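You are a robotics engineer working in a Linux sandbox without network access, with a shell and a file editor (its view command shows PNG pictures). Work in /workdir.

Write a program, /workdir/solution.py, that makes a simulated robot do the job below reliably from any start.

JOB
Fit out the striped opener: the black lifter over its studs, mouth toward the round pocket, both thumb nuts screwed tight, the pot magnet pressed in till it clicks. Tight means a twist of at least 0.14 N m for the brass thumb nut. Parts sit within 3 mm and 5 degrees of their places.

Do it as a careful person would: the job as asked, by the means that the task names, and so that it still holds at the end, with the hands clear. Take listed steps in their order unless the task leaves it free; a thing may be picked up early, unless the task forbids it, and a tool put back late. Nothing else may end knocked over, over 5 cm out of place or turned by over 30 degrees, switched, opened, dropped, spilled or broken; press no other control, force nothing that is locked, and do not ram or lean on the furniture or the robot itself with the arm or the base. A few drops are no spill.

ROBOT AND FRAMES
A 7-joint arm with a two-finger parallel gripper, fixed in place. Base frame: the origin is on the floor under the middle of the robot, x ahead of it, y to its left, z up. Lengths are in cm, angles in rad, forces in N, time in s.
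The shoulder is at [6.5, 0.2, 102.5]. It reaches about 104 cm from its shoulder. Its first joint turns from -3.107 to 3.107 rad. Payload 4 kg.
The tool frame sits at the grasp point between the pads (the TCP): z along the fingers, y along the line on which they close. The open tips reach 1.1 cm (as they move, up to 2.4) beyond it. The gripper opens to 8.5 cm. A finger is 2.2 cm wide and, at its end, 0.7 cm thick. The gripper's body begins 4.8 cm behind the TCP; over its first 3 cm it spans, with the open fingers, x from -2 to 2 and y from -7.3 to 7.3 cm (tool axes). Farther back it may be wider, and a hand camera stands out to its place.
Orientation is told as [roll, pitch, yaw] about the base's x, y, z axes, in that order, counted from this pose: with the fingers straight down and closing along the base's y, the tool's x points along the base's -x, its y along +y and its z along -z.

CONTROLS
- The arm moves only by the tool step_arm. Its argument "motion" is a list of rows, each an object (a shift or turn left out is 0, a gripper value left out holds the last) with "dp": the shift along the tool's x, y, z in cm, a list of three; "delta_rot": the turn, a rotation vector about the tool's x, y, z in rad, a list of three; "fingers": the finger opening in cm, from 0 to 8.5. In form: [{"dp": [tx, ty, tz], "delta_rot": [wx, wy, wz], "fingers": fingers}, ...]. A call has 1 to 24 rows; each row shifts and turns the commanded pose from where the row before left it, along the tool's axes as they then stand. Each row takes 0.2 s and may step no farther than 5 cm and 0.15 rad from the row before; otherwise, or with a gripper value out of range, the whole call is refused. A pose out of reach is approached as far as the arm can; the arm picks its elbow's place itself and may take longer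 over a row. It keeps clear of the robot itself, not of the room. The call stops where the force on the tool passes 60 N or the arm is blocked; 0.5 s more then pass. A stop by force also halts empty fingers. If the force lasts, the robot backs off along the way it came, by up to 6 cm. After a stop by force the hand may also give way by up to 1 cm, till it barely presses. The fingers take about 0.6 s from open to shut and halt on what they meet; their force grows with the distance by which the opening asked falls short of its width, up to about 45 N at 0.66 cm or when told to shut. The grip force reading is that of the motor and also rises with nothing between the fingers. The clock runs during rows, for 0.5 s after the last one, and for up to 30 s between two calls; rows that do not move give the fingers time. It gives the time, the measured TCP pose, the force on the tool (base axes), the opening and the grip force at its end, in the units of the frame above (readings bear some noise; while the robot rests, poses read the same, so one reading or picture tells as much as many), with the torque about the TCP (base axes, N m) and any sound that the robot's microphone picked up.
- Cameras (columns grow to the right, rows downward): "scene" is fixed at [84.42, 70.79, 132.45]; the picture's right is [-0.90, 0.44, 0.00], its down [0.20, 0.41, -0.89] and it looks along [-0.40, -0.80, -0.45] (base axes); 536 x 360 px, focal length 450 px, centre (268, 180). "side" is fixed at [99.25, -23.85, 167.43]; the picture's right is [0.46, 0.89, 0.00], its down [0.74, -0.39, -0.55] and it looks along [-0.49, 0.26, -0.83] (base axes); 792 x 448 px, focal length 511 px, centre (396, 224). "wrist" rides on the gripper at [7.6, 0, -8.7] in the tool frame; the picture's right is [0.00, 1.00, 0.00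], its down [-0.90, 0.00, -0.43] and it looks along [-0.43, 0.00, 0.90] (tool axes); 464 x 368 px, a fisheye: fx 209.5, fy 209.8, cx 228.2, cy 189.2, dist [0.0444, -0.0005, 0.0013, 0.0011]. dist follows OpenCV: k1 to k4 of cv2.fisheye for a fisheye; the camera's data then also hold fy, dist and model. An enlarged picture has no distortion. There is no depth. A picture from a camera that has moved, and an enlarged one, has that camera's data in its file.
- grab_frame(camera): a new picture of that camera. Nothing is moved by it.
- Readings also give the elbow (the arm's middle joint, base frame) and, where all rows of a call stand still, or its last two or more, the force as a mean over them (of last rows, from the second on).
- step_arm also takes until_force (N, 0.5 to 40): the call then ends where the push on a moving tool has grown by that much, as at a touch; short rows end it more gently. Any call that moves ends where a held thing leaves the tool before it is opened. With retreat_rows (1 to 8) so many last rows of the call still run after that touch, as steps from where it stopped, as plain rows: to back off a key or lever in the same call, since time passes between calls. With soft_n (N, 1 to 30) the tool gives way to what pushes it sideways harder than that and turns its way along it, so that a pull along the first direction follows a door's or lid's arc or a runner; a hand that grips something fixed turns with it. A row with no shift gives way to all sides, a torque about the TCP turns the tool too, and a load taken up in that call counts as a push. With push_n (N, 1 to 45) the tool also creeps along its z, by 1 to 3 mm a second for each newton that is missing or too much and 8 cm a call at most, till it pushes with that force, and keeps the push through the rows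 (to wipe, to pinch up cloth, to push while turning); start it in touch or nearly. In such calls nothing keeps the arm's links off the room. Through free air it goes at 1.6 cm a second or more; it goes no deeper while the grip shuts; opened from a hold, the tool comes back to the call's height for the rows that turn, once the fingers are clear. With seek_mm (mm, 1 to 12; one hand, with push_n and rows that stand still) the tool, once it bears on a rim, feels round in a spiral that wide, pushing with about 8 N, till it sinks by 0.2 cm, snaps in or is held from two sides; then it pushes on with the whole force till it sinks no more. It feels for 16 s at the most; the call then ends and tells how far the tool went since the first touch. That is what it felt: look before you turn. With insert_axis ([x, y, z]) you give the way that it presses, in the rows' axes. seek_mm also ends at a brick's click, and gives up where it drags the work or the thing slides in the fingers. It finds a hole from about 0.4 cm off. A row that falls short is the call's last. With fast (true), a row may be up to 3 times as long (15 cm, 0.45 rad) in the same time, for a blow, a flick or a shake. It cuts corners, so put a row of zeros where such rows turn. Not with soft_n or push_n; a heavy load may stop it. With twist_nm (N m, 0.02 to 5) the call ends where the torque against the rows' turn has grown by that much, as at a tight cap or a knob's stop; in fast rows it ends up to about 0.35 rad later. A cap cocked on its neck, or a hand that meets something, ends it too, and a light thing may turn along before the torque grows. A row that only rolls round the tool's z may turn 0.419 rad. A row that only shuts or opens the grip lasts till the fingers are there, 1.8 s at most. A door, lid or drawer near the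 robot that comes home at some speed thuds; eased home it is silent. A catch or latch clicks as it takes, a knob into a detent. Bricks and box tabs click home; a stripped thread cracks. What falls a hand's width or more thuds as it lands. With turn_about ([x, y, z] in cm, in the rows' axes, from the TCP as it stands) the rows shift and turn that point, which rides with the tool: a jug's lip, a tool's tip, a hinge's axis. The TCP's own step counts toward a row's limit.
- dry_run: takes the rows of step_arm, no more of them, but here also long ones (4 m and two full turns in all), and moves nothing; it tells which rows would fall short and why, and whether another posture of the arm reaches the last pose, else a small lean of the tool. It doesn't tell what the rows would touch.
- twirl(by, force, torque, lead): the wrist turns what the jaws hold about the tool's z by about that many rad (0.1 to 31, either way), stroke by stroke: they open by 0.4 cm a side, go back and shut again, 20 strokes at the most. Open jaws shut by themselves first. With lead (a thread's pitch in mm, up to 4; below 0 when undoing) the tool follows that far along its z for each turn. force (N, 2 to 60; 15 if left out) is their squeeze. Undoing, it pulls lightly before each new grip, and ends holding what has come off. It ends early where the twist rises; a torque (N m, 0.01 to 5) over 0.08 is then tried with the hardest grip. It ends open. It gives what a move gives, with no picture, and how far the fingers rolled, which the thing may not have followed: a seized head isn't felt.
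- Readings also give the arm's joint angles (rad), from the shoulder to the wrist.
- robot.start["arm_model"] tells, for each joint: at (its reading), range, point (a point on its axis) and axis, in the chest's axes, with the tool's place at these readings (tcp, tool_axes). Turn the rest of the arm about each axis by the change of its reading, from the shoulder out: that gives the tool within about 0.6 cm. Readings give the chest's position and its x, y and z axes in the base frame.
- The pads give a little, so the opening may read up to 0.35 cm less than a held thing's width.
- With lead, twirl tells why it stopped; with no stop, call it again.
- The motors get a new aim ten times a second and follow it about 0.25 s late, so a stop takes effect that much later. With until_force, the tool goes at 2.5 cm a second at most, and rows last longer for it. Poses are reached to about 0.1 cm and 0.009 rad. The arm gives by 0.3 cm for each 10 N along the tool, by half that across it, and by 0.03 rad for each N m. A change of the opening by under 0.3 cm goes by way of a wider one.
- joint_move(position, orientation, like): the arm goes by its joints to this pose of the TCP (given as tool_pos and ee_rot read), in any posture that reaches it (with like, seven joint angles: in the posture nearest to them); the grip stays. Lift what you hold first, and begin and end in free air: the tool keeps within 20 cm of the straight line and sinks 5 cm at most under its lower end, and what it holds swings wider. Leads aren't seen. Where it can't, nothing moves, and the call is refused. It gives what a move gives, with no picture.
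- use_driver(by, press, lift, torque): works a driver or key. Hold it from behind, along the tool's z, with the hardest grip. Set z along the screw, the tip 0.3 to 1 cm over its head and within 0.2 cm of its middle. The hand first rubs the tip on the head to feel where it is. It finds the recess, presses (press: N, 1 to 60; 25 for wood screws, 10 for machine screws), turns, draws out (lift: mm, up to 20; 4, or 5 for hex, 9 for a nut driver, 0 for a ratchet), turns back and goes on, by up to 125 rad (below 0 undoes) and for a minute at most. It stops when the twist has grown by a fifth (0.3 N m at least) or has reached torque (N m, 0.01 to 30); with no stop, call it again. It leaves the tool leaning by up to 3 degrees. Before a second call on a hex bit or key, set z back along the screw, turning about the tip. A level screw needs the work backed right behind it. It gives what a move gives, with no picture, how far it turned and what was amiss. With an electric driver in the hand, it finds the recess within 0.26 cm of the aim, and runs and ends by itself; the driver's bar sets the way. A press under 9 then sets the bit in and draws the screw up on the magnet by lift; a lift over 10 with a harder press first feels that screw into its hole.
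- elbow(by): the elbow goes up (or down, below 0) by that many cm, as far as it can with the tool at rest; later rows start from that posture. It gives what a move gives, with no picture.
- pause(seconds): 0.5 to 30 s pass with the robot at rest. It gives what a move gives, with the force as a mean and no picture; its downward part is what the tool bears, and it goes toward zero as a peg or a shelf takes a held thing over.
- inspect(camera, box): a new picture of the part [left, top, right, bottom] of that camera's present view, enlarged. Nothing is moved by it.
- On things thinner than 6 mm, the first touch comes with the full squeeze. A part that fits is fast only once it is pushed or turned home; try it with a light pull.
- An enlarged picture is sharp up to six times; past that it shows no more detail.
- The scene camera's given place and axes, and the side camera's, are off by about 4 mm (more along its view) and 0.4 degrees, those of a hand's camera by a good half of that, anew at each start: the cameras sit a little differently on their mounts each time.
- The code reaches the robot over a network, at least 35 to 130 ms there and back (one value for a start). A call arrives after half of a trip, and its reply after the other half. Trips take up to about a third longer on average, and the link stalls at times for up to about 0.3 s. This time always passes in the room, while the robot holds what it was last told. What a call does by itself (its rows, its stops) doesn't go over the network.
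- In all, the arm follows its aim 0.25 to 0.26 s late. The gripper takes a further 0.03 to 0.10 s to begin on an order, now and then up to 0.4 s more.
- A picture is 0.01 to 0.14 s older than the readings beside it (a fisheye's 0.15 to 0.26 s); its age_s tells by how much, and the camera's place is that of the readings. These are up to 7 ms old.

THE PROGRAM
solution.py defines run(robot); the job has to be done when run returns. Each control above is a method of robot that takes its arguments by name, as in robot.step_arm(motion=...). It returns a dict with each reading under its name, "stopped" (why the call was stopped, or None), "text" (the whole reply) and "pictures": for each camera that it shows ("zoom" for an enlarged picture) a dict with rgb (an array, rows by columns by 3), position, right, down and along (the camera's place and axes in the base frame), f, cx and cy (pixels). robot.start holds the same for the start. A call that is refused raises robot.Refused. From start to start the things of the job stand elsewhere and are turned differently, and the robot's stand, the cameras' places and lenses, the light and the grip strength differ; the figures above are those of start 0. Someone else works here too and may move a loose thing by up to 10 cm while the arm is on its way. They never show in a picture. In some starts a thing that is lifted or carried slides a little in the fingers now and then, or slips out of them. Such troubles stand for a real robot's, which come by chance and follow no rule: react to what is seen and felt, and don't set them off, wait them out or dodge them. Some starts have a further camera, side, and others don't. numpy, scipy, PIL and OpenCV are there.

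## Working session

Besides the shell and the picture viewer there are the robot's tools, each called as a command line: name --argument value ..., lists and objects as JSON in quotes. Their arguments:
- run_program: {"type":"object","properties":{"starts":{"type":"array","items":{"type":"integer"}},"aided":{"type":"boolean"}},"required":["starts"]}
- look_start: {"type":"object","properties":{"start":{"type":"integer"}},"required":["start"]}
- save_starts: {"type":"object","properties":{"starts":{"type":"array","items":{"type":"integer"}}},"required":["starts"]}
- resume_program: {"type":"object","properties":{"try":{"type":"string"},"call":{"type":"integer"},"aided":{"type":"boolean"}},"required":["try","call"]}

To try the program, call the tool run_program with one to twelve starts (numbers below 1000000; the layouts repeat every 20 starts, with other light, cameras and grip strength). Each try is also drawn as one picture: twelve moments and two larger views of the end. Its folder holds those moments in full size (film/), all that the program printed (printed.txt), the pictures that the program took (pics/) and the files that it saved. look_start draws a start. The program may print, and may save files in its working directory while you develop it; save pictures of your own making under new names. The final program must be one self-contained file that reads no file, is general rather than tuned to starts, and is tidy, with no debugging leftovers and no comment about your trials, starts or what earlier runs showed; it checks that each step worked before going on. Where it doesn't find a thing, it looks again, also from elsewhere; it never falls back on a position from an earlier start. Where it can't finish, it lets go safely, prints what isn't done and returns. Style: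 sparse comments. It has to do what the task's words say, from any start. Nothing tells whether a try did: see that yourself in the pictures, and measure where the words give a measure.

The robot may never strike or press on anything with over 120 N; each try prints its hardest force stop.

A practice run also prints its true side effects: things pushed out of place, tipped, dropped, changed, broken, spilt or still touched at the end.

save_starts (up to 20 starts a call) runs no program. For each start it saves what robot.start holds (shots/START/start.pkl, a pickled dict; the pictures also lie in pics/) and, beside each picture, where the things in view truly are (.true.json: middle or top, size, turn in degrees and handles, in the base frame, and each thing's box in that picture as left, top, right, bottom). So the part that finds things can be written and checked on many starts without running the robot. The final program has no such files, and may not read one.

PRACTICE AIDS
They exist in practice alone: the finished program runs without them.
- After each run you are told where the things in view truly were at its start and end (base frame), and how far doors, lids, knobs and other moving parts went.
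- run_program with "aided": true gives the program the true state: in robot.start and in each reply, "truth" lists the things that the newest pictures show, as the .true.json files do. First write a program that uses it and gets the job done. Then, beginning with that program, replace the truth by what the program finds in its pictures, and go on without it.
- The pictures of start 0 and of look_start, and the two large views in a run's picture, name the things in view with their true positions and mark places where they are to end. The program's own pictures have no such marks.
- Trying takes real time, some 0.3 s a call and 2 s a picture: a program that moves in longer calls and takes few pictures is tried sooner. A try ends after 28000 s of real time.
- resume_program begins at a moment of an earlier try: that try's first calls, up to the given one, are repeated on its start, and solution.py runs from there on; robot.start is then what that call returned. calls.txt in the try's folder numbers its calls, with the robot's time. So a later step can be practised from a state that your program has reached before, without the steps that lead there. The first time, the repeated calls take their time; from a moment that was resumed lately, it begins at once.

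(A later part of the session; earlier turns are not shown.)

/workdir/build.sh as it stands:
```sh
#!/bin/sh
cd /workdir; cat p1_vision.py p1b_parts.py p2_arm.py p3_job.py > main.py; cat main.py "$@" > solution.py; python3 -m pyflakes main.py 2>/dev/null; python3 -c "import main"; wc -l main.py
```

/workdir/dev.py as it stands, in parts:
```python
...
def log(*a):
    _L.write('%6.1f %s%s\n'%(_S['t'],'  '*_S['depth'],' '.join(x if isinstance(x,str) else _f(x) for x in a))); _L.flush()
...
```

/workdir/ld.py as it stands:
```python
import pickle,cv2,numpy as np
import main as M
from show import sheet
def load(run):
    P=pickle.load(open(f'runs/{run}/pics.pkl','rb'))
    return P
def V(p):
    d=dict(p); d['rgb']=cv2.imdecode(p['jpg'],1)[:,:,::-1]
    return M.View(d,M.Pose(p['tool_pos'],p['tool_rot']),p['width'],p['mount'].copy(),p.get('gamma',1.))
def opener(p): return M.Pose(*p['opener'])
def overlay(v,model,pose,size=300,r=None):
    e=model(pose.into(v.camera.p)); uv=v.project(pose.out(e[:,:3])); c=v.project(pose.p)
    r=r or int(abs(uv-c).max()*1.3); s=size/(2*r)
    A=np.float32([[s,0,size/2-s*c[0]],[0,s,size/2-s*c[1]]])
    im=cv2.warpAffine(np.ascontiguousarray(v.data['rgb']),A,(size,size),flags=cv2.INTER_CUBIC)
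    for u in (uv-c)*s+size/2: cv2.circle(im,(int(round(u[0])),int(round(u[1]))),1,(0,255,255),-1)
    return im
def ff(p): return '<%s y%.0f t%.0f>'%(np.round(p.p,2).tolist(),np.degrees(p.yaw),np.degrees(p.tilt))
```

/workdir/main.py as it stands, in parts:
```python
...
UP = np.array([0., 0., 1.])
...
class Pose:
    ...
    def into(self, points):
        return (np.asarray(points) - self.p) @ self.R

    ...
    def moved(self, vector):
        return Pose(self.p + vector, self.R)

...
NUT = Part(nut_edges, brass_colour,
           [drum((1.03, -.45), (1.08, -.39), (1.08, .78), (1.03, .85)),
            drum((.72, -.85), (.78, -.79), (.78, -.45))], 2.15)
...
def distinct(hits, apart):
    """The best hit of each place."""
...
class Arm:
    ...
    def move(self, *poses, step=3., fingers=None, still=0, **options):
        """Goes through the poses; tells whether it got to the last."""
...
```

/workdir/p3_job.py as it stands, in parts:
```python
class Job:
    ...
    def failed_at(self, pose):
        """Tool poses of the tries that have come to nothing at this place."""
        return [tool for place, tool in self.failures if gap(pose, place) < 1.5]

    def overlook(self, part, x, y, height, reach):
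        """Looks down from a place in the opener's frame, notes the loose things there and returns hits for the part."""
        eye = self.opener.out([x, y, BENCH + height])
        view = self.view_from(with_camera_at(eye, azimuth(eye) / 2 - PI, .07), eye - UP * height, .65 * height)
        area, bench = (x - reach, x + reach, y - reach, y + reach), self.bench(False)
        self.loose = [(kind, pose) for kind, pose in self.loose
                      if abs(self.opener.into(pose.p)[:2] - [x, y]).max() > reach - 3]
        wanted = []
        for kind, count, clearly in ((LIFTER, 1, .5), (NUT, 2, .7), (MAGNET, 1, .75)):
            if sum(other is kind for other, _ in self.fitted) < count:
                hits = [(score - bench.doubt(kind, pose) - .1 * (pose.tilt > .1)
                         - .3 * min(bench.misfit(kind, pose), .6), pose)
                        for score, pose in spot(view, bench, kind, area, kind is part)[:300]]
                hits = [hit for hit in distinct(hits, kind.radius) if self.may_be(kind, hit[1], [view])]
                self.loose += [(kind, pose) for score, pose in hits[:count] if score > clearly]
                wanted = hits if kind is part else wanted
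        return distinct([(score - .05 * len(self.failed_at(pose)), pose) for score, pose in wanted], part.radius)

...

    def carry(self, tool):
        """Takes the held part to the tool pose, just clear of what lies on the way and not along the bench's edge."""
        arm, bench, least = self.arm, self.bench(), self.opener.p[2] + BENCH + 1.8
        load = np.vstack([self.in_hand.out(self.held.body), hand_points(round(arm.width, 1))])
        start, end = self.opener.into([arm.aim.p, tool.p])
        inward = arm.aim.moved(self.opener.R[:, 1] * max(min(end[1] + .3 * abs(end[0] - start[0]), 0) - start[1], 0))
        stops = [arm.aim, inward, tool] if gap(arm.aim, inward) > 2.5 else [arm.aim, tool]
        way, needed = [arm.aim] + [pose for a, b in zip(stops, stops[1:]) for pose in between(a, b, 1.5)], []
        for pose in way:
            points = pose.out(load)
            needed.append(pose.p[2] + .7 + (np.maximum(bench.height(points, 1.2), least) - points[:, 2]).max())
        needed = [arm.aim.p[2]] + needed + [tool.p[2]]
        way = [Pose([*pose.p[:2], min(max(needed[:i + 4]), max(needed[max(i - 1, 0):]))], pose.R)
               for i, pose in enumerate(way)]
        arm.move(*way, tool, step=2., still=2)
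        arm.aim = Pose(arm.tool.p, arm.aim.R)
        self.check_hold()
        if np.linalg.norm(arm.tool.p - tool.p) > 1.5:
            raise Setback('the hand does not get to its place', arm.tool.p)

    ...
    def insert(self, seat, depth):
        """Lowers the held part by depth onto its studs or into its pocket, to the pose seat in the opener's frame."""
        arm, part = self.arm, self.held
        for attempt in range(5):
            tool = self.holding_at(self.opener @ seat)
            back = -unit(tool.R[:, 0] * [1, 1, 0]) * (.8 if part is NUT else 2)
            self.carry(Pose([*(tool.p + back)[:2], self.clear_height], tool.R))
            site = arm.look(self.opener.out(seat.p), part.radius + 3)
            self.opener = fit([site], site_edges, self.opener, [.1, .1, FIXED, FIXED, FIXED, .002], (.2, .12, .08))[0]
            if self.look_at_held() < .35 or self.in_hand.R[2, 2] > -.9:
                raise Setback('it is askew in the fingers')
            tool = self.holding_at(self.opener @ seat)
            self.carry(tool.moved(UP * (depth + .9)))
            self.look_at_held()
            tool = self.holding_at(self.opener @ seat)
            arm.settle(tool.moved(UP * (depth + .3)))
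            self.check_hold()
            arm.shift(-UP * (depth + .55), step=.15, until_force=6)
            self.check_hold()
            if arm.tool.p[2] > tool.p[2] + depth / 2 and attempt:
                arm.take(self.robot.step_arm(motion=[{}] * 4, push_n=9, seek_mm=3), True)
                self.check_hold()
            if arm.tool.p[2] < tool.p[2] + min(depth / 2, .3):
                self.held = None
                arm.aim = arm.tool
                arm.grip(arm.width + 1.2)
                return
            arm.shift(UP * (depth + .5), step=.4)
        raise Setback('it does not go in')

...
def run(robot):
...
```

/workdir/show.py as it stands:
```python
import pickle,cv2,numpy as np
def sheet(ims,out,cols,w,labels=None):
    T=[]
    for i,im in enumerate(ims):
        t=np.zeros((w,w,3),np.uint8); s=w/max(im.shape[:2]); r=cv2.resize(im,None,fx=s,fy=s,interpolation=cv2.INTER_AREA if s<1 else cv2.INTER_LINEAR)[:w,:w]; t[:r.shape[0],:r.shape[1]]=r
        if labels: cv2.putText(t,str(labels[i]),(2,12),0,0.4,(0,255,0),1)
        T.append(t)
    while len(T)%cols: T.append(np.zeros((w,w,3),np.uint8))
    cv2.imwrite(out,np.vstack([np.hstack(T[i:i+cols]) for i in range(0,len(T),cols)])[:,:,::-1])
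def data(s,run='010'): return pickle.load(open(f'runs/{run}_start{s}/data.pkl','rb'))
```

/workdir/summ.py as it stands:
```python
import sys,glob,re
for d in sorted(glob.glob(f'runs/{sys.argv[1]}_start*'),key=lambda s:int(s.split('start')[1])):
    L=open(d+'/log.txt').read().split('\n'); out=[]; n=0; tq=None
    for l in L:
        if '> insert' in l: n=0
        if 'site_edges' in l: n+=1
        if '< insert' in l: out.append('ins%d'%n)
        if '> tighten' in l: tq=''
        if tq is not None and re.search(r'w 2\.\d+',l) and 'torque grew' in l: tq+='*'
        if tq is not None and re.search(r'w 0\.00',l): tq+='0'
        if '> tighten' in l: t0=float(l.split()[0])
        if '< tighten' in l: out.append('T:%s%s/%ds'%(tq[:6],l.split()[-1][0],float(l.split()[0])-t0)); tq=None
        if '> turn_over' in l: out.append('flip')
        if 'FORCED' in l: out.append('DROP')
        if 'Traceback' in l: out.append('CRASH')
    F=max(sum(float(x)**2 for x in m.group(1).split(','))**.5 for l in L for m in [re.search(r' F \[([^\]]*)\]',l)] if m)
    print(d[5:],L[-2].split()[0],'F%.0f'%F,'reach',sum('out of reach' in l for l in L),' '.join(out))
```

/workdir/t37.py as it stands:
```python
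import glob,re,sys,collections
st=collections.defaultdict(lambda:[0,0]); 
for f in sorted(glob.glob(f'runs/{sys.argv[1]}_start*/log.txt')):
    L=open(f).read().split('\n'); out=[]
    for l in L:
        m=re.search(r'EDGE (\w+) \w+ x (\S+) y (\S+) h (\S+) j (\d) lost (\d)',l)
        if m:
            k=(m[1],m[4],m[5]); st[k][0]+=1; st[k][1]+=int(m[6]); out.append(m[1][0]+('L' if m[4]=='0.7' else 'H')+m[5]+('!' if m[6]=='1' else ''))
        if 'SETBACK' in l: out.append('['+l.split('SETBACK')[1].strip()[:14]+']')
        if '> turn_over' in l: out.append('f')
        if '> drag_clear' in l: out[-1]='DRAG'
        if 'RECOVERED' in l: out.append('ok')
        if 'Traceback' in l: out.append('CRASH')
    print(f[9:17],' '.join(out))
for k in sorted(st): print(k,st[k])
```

```bash
cd /workdir; python3 t37.py 029 | grep start | sed 's/L0//g'; cat > t41.py <<'E'
from ld import *
import re,glob,sys
for f in sorted(glob.glob(f'runs/{sys.argv[1]}_start*/log.txt')):
    L=open(f).read().split('\n'); run=f.split('/')[1]; P=None
    for i,l in enumerate(L):
        if '> drag_clear' in l:
            P=P or load(run); o=opener(P[10]); m=re.findall(r'<(\[[^]]*\]) y(\S+) t([\d.]+)>',l); p=np.array(eval(m[0][0]))
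            j=next(k for k in range(i,len(L)) if 'pic V' in L[k]); n=int(re.search(r'pic V(\d+)',L[j]).group(1))
            name='pot magnet' if 'magnet' in l else 'brass thumb nut'
            tr=[t for t in P[n]['truth'] if t['name']==name]; t=min(tr,key=lambda t:np.linalg.norm(np.array(t['centre'])-p)) if tr else None
            e=next(k for k in range(i,len(L)) if '< drag_clear' in L[k] or 'SETBACK' in L[k]); a=re.findall(r'\[[^]]*\]',L[e-1]); b=re.findall(r'\[[^]]*\]',L[e-2])
            print(run[-3:],l.split()[0],name[-3:],np.round(o.into(p),1),m[0][2],'->',t and (np.round(o.into(t['centre']),1).tolist(),t['tilt']),'tip',np.round(o.into(eval(b[0]))-[0,0,2.4],1),np.round(o.into(eval(a[0]))-[0,0,2.4],1),'F',a[2],L[e-1].split(']')[-1][:60],L[e].split('SETBACK')[-1][:20] if 'SETBACK' in L[e] else '')
E
python3 t41.py 029
```

```text
start340 ok [it slipped out] f f ok p f [it slipped out] f ok ok [it slipped out] ok t ok t DRAG ok t DRAG f [something is i] DRAG DRAG DRAG f [it slipped out] f f ok
start342 ok p ok p DRAG f [something is i] DRAG f [something is i] f f ok p f DRAG f [the grip misse] f [the grip misse] f [the grip misse] f ok t DRAG f [something is i] DRAG ok t DRAG f [something is i] f [something is i] DRAG DRAG DRAG DRAG DRAG f f ok
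start344 ok t DRAG ok t DRAG DRAG f ok [it slipped out] ok t ok ok p ok [it slipped out] [the grip misse] f f [it slipped out] ok p ok p ok
start348 ok t f ok t ok t DRAG f f ok ok p f f ok p ok p DRAG ok
start349 ok p f f f ok p f [something is i] f [something is i] DRAG f f ok ok t f [something is i] f f ok t f ok t DRAG ok
start351 ok p DRAG f f ok ok t f f ok t DRAG f f ok [it slipped out] ok t DRAG f ok
start353 ok p DRAG DRAG DRAG f [something is i] f f [it has moved] ok p ok p DRAG ok ok t DRAG f ok t ok t ok
start355 ok t ok t DRAG f [it slipped out] f f ok t ok ok p ok p f [something is i] DRAG DRAG [it has moved] DRAG f f ok
start356 ok t f ok t f ok t DRAG f f ok ok p f ok p DRAG DRAG DRAG f f ok p f f [it slipped out] f ok
start358 ok p f [something is i] f [something is i] DRAG f [it slipped out] f ok [it slipped out] ok p DRAG DRAG f [it slipped out] f f ok ok [it slipped out] ok t [something is i] ok t f f ok t f [something is i] f [something is i] DRAG f [it slipped out] f ok
340 654.2 nut [-1.9 -5.9 -0.9] 89.4 -> ([-2.1, -5.8, -0.9], 90) tip [-2.1 -6.   0.1] [-5.5 -5.9 -0.7] F [-1.1, -0.1, 0.2]   
340 726.1 nut [-3.2  5.3 -0.9] 89.3 -> ([-3.1, 5.3, -0.9], 90) tip [-3.3  5.4  0.1] [-6.4  7.1 -0.7] F [0.5, 0.4, 0.8]   
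340 800.7 nut [-3.2  5.3 -0.9] 91.6 -> ([-3.0, 5.2, -0.9], 90) tip [-3.3  5.5  0.1] [-6.3  7.2 -1. ] F [-0.8, 0.3, 0.3]   
340 838.3 nut [-3.1  5.2 -0.9] 91.5 -> ([-3.0, 5.3, -0.9], 90) tip [-3.3  5.2  0.1] [-6.4  7.  -0.8] F [0.1, -0.2, 0.6]   
340 876.2 nut [-3.1  5.3 -0.9] 91.0 -> ([-4.6, 6.6, -1.2], 180) tip [-3.2  5.5  0.1] [-6.3  7.2 -0.4] F [0.4, -0.1, -1.2]   
342 150.7 net [-3.3 -5.5 -0.6] 90.6 -> ([-3.8, -5.3, -0.7], 90) tip [-3.2 -5.5  0.6] [-6.2 -7.2 -0.1] F [-0.1, 0.3, 0.2]   
342 236.0 net [-3.9 -5.2 -0.7] 90.4 -> ([-4.3, -5.2, -0.7], 90) tip [-3.8 -5.   0.6] [-6.9 -6.7 -0.2] F [0.4, 0.2, 0.3]   
342 695.2 net [29.8  2.7 -1.9] 88.6 -> ([-24.9, -3.1, -1.8], 90) tip [29.7  2.6 -0.9] [31.5  5.6 -1. ] F [-0.2, -0.6, -0.4]   
342 1025.7 nut [-3.1 -5.8 -0.8] 89.6 -> ([-3.4, -6.1, -0.8], 90) tip [-3.3 -5.7  0.2] [-4.3 -6.   0.4] F [-0.8, -0.3, -0.1]  stopped in row 6: the force on the tool changed by as much  
342 1095.8 nut [-3.4 -6.1 -0.8] 90.0 -> ([-3.9, -6.8, -0.8], 90) tip [-3.6 -6.   0.2] [-6.9 -7.  -0.2] F [0.4, 0.5, -0.3]   
342 1161.6 nut [-1.6 -6.  -0.8] 89.3 -> ([-1.7, -6.2, -0.8], 90) tip [-1.8 -5.8  0.2] [-2.1 -5.7  0.4] F [-0.7, -0.4, -0.3]  stopped in row 3: the force on the tool changed by as much  
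342 1264.6 nut [-4.3 -6.6 -0.8] 89.3 -> ([-4.6, -7.2, -0.8], 90) tip [-4.4 -6.6  0.2] [-7.9 -6.5 -0.4] F [-0.1, -0.4, 0.4]   
342 1300.1 nut [-1.7 -6.2 -0.8] 89.4 -> ([-1.7, -6.2, -0.8], 90) tip [-1.8 -6.2  0.2] [-4.9 -4.4 -0.5] F [0.0, 0.1, 0.1]   
342 1343.1 nut [-1.7 -6.2 -0.8] 89.3 -> None tip [-1.9 -6.   0.2] [-4.7 -4.4  0. ] F [0.5, -0.6, -0.4]  stopped in row 12: the force on the tool changed by as much 
342 1381.8 nut [-3.3 -5.4 -1. ] 177.4 -> None tip [-3.3 -5.4 -0.2] [-6.2 -3.7 -0.2] F [-1.2, -1.8, 2.5]   
342 1428.7 nut [-5.4 -4.3 -1. ] 177.5 -> ([-7.5, -5.6, -1.1], 180) tip [-5.4 -4.2 -0.2] [-8.4 -6.  -0.1] F [-0.7, -1.5, 7.6]   
344 121.4 nut [-6.4 -4.3 -0.9] 89.6 -> ([-6.1, -6.5, -0.9], 54) tip [-6.2 -4.2  0.1] [-5.3 -7.7  0.3] F [-1.0, -0.7, 1.9]   
344 182.3 nut [-2.4 -5.7 -1. ] 0.0 -> ([-4.1, -4.9, -1.2], 0) tip [-2.2 -5.6 -0.3] [-5.2 -3.9 -0.3] F [-1.7, 0.2, 3.3]   
344 207.4 nut [-4.1 -4.8 -1.1] 0.0 -> ([-6.1, -6.5, -0.9], 54) tip [-4.  -4.7 -0.3] [-1.1 -6.4 -0.3] F [1.1, 1.2, 2.8]   
348 264.2 nut [-2.7  5.5 -0.9] 89.6 -> ([-4.6, 6.1, -1.2], 180) tip [-2.9  5.5  0.2] [-6.   7.3 -0.3] F [0.0, 0.0, -0.2]   
348 643.0 net [-3.5  5.1 -0.7] 89.8 -> ([-4.3, 6.5, -1.4], 0) tip [-3.6  5.1  0.5] [-6.1  7.5  0.2] F [-0.2, -0.1, -0.4]   
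349 382.7 net [-3.5 -7.2 -0.8] 148.3 -> ([-3.9, -7.0, -1.3], 180) tip [-2.9 -7.6  0.3] [-6.2 -6.7 -1. ] F [-0.7, -0.7, -0.1]   
349 860.9 nut [-1.  -6.1 -1. ] 0.0 -> ([-3.9, -6.1, -1.1], 0) tip [-1.  -6.2 -0.3] [-4.4 -6.2 -0.2] F [-0.3, -1.5, 3.6]   
351 347.7 net [-2.2 -6.7 -0.6] 136.1 -> ([-4.1, -6.7, -0.7], 90) tip [-2.  -7.1  0.6] [-5.6 -7.1  0.2] F [0.1, -0.8, -0.4]   
351 738.2 nut [-3.1 -5.3 -0.8] 89.6 -> ([-6.1, -6.4, -1.1], 180) tip [-3.3 -5.3  0.3] [-6.3 -7.   0.2] F [0.4, 1.1, 0.3]   
351 933.9 nut [-2.2 -5.9 -0.8] 89.4 -> ([-5.7, -6.2, -1.1], 180) tip [-2.5 -6.   0.2] [-6.  -6.1  0.3] F [0.8, 0.8, 0.5]   
353 117.8 net [-1.6  5.8 -0.6] 89.8 -> ([-1.6, 5.7, -0.6], 90) tip [-1.6  5.8  0.5] [-5.1  5.8 -0.3] F [-0.8, -0.5, -0.6]   
353 156.3 net [-1.7  5.6 -0.6] 90.0 -> ([-1.8, 5.6, -0.6], 90) tip [-1.7  5.8  0.5] [-5.   6.6 -0.3] F [-0.2, 0.3, -0.1]   
353 194.3 net [-1.9  5.5 -0.6] 90.1 -> ([-3.7, 7.0, -1.3], 180) tip [-1.8  5.7  0.5] [-5.2  6.5  0.2] F [-1.0, 1.2, -0.5]   
353 467.5 net [-2.  -6.1 -1.3] 0.0 -> ([-4.7, -5.9, -1.3], 0) tip [-2.  -6.1 -0.8] [-5.5 -6.2 -0.8] F [-1.2, 0.7, 0.1]  stopped in row 12: the force on the tool changed by as much 
353 588.4 nut [-2.9  5.2 -0.8] 89.9 -> ([-4.3, 5.4, -0.8], 90) tip [-3.   5.3  0.2] [-6.1  7.  -0.2] F [-0.1, 1.1, -0.6]   
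355 160.2 nut [-6.2 -3.9 -0.9] 88.9 -> ([-5.8, -5.2, -0.9], 90) tip [-6.4 -4.   0.1] [-5.5 -7.3  0.1] F [0.5, -0.3, 0.3]   
355 891.5 net [-1.7 -6.7 -0.7] 142.9 -> ([-2.1, -6.0, -0.9], 154) tip [-1.6 -7.2  0.4] [-4.9 -6.3 -0.6] F [0.3, -0.1, 0.2]  stops so far: 1, the hardest at 60 N 
355 946.0 net [-2.  -6.1 -0.9] 155.7 -> ([-2.1, -5.9, -1.4], 180) tip [-2.  -6.9  0.6] [-1.9 -6.7 -0.4] F [-0.2, -0.4, 1.4]  stops so far: 1, the hardest at 60 N  it has moved
355 977.3 net [-2.  -6.  -1.4] 177.8 -> ([-5.1, -5.9, -1.4], 180) tip [-2.2 -6.1 -0.8] [-5.6 -6.1 -0.8] F [-0.2, -0.4, 2.6]  stops so far: 1, the hardest at 60 N 
356 308.9 nut [-6.1 -4.  -0.8] 88.8 -> ([-5.5, -6.8, -0.9], 90) tip [-6.1 -4.2  0.1] [-5.3 -7.5  0.2] F [2.4, 0.4, 3.8]   
356 607.0 net [-0.1 -6.5 -0.6] 74.9 -> ([-0.9, -6.3, -0.8], 90) tip [-0.  -6.2  0.7] [-3.5 -5.4 -0.1] F [-0.5, 0.0, -0.4]   
356 645.9 net [-1.  -6.3 -0.7] 90.9 -> ([-1.4, -6.3, -0.8], 90) tip [-0.9 -6.3  0.5] [-4.3 -5.2 -0.3] F [0.7, -0.6, -0.6]   
356 686.0 net [-1.5 -6.4 -0.7] 91.2 -> ([-2.4, -6.4, -0.8], 90) tip [-1.5 -6.5  0.5] [-4.8 -5.5 -0.2] F [-0.2, -0.4, 0.6]   
358 183.7 net [-4.2 -5.5 -0.7] 89.6 -> ([-4.6, -5.4, -0.8], 90) tip [-4.1 -5.5  0.4] [-7.  -7.3 -0.4] F [-0.1, 0.3, 0.6]   
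358 375.8 net [-1.4 -6.1 -0.7] 90.4 -> ([-2.3, -5.7, -0.7], 90) tip [-1.4 -6.2  0.4] [-4.9 -6.2 -0.2] F [0.1, 0.0, -0.5]   
358 409.6 net [-2.2 -5.7 -0.7] 92.8 -> ([-4.6, -7.5, -1.4], 180) tip [-2.1 -5.6  0.4] [-5.5 -6.5  0.1] F [0.5, 0.0, -0.1]   
358 957.7 nut [-3.1 -5.4 -0.8] 92.1 -> ([-5.1, -5.8, -0.9], 90) tip [-3.1 -5.3  0.1] [-6.1 -7.1  0.3] F [-2.0, -1.0, 4.4]   
```

```bash
cd /workdir; n=$(grep -n "passed its limit" runs/029_start355/log.txt | head -1 | cut -d: -f1);  sed -n "$((n-16)),$((n+5))p" runs/029_start355/log.txt | sed 's/ lifter\[[^]]*\] y-*[0-9]* t0//; s/ magnet\[[^]]*\] y-*[0-9]* t0//; s/ j \[[^]]*\]//' | cut -c1-230; grep -n "thud\|EDGE" runs/029_start355/log.txt | sed 's/ j \[[^]]*\]//' | cut -c1-220
```

```text
 467.6   < measure <[36.79, -11.11, 83.64] y174.9 t0.0>
 467.6 < locate <[36.79, -11.11, 83.64] y174.9 t0.0>
 467.6 > pick  pot magnet <[36.79, -11.11, 83.64] y174.9 t0.0> <[36.79, -11.11, 85.91] y-20.0 t180.0> 2.450 3.750
 471.8   . [36.88, -11.03, 87.56] [-0.002, 0.004, 2.789] F [0.0, -0.5, -0.6] T [0.04, -0.01, 0.01] w 3.710 
 471.8   pic V72 mb nut[54.5, 25.5, 83.8] y39 t0 mb nut[44.9, 2.6, 87.2] y39 t90
 471.8   < fit [V72] magnet_edges [<[36.74, -11.05, 83.65] y174.9 t0.1>, m0.87/92]
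 472.9   . [36.76, -10.98, 87.64] [-0.002, 0.005, 2.789] F [0.2, 0.5, 0.4] T [0.01, -0.01, -0.01] w 3.710 
 473.7   . [36.87, -11.15, 87.76] [-0.002, -0.003, 2.791] F [0.4, -0.1, 0.0] T [0.04, 0.05, -0.04] w 3.710 
 474.5   . [36.77, -10.98, 87.74] [-0.002, -0.005, 2.789] F [0.2, 0.9, -0.3] T [-0.01, -0.01, 0.01] w 3.710 
 475.7   . [36.73, -11.05, 86.08] [-0.002, 0.002, 2.789] F [0.7, 0.8, -0.4] T [-0.01, -0.02, -0.04] w 3.710 
 476.7   . [36.79, -11.06, 85.96] [-0.002, 0.003, 2.789] F [-0.6, 0.1, 0.7] T [0.0, -0.01, -0.05] w 3.710 
 477.7   . [36.79, -11.06, 85.95] [-0.002, 0.003, 2.789] F [1.2, 0.3, -0.4] T [0.0, 0.04, -0.01] w 2.450 
 477.7   pic V73 mb nut[54.5, 25.5, 83.8] y39 t0 mb nut[44.9, 2.6, 87.2] y39 t90
 477.7   < fit [V73] magnet_edges [<[36.77, -11.07, 83.65] y174.9 t0.1>, m0.87/88]
 477.7 < pick None
 477.7 RECOVERED
 483.7 . [44.33, 4.61, 90.65] [0.007, 0.014, -3.047] F [0.0, 0.3, 0.2] T [0.0, -0.02, 0.01] w 2.490 stops so far: 1, the hardest at 60 N | stopped in row 24: the force on the tool passed its limit at 60 N (the readings are from af
 484.6 . [44.26, 4.2, 89.97] [-0.005, 0.011, -3.049] F [-1.2, -0.5, -0.3] T [-0.01, 0.02, -0.01] w 2.490 heard: thud, thud | stops so far: 1, the hardest at 60 N
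 485.6 . [44.25, 4.22, 90.02] [-0.007, 0.007, -3.048] F [0.1, -1.1, -0.4] T [0.0, -0.01, -0.01] w 3.510 stops so far: 1, the hardest at 60 N
 486.6 . [44.25, 4.14, 94.05] [-0.007, 0.009, -3.048] F [-0.1, 0.3, -0.7] T [0.0, -0.01, 0.0] w 3.510 stops so far: 1, the hardest at 60 N
 489.2 . [44.25, 4.14, 94.0] [-0.007, 0.007, -3.048] F [0.7, -0.9, -0.8] T [-0.02, 0.02, 0.04] w 3.510 stops so far: 1, the hardest at 60 N
 489.2 EDGE pot magnet x -0.7 y -5.2 h 0.7 j 0 lost 0
77:  97.8 EDGE thumb nut x -8.1 y 3.2 h 0.7 j 0 lost 0
115: 136.1 EDGE thumb nut x -1.0 y -5.2 h 0.7 j 0 lost 0
305: 371.3 EDGE thumb nut x 0.1 y 5.3 h 0.7 j 0 lost 0
384: 454.2 EDGE pot magnet x 12.3 y -7.0 h 0.7 j 0 lost 0
418: 484.6 . [44.26, 4.2, 89.97] [-0.005, 0.011, -3.049] F [-1.2, -0.5, -0.3] T [-0.01, 0.02, -0.01] w 2.490 heard: thud, thud | stops so far: 1, the hardest at 60 N
422: 489.2 EDGE pot magnet x -0.7 y -5.2 h 0.7 j 0 lost 0
```

```bash
cd /workdir && python3 - <<'E'
def sub(s,a,b):
    assert s.count(a)==1,(s.count(a),a)
    return s.replace(a,b)
s=open('p3_job.py').read()
s=sub(s,"    def carry(self, tool):","    def carry(self, tool, **options):")
s=sub(s,"arm.move(*way, tool, step=2., still=2)","arm.move(*way, tool, step=2., still=2, **options)")
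s=sub(s,"            self.carry(tool.moved(UP * (depth + .9)))","            self.carry(tool.moved(UP * (depth + .9)), until_force=8)")
s=sub(s,'''        return distinct([(score - .05 * len(self.failed_at(pose)), pose) for score, pose in wanted], part.radius)''',
'''        return distinct([(self.rank(part, *hit), hit[1]) for hit in wanted], part.radius)''')
s=sub(s,'''    def overlook(self, part, x, y, height, reach):''','''    def rank(self, part, score, pose):
        """A nut on the jig goes first, as it may lie in the way; places where grips have failed go last."""
        on_jig = part is NUT and score > .45 and pose.p[2] > self.opener.p[2] - 1.5
        return score + .4 * on_jig - .05 * len(self.failed_at(pose))

    def overlook(self, part, x, y, height, reach):''')
open('p3_job.py','w').write(s)
E
./build.sh dev.py; awk 'length>120' main.py; sed -i "s/    if '> turn_over' in l: out.append('flip')/    if '> turn_over' in l: out.append('flip')\n        if '> drag_clear' in l: out.append('DRAG')\n        if 'left the tool' in l and 'stopped' in l: out.append('SLIP')/" summ.py
cat > judge.py <<'E'
import sys,glob,re,numpy as np
for d in sorted(glob.glob(f'runs/{sys.argv[1]}_start*')):
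    print(d[5:],'|',' '.join(l.split(': ')[-1].strip() for l in open(d+'/printed.txt').read().strip().split('\n'))[:230])
E
ls runs/029_start355
```

```text
1242 main.py
calls.txt
film
film.png
log.txt
pics
pics.pkl
printed.txt
solution.py
```

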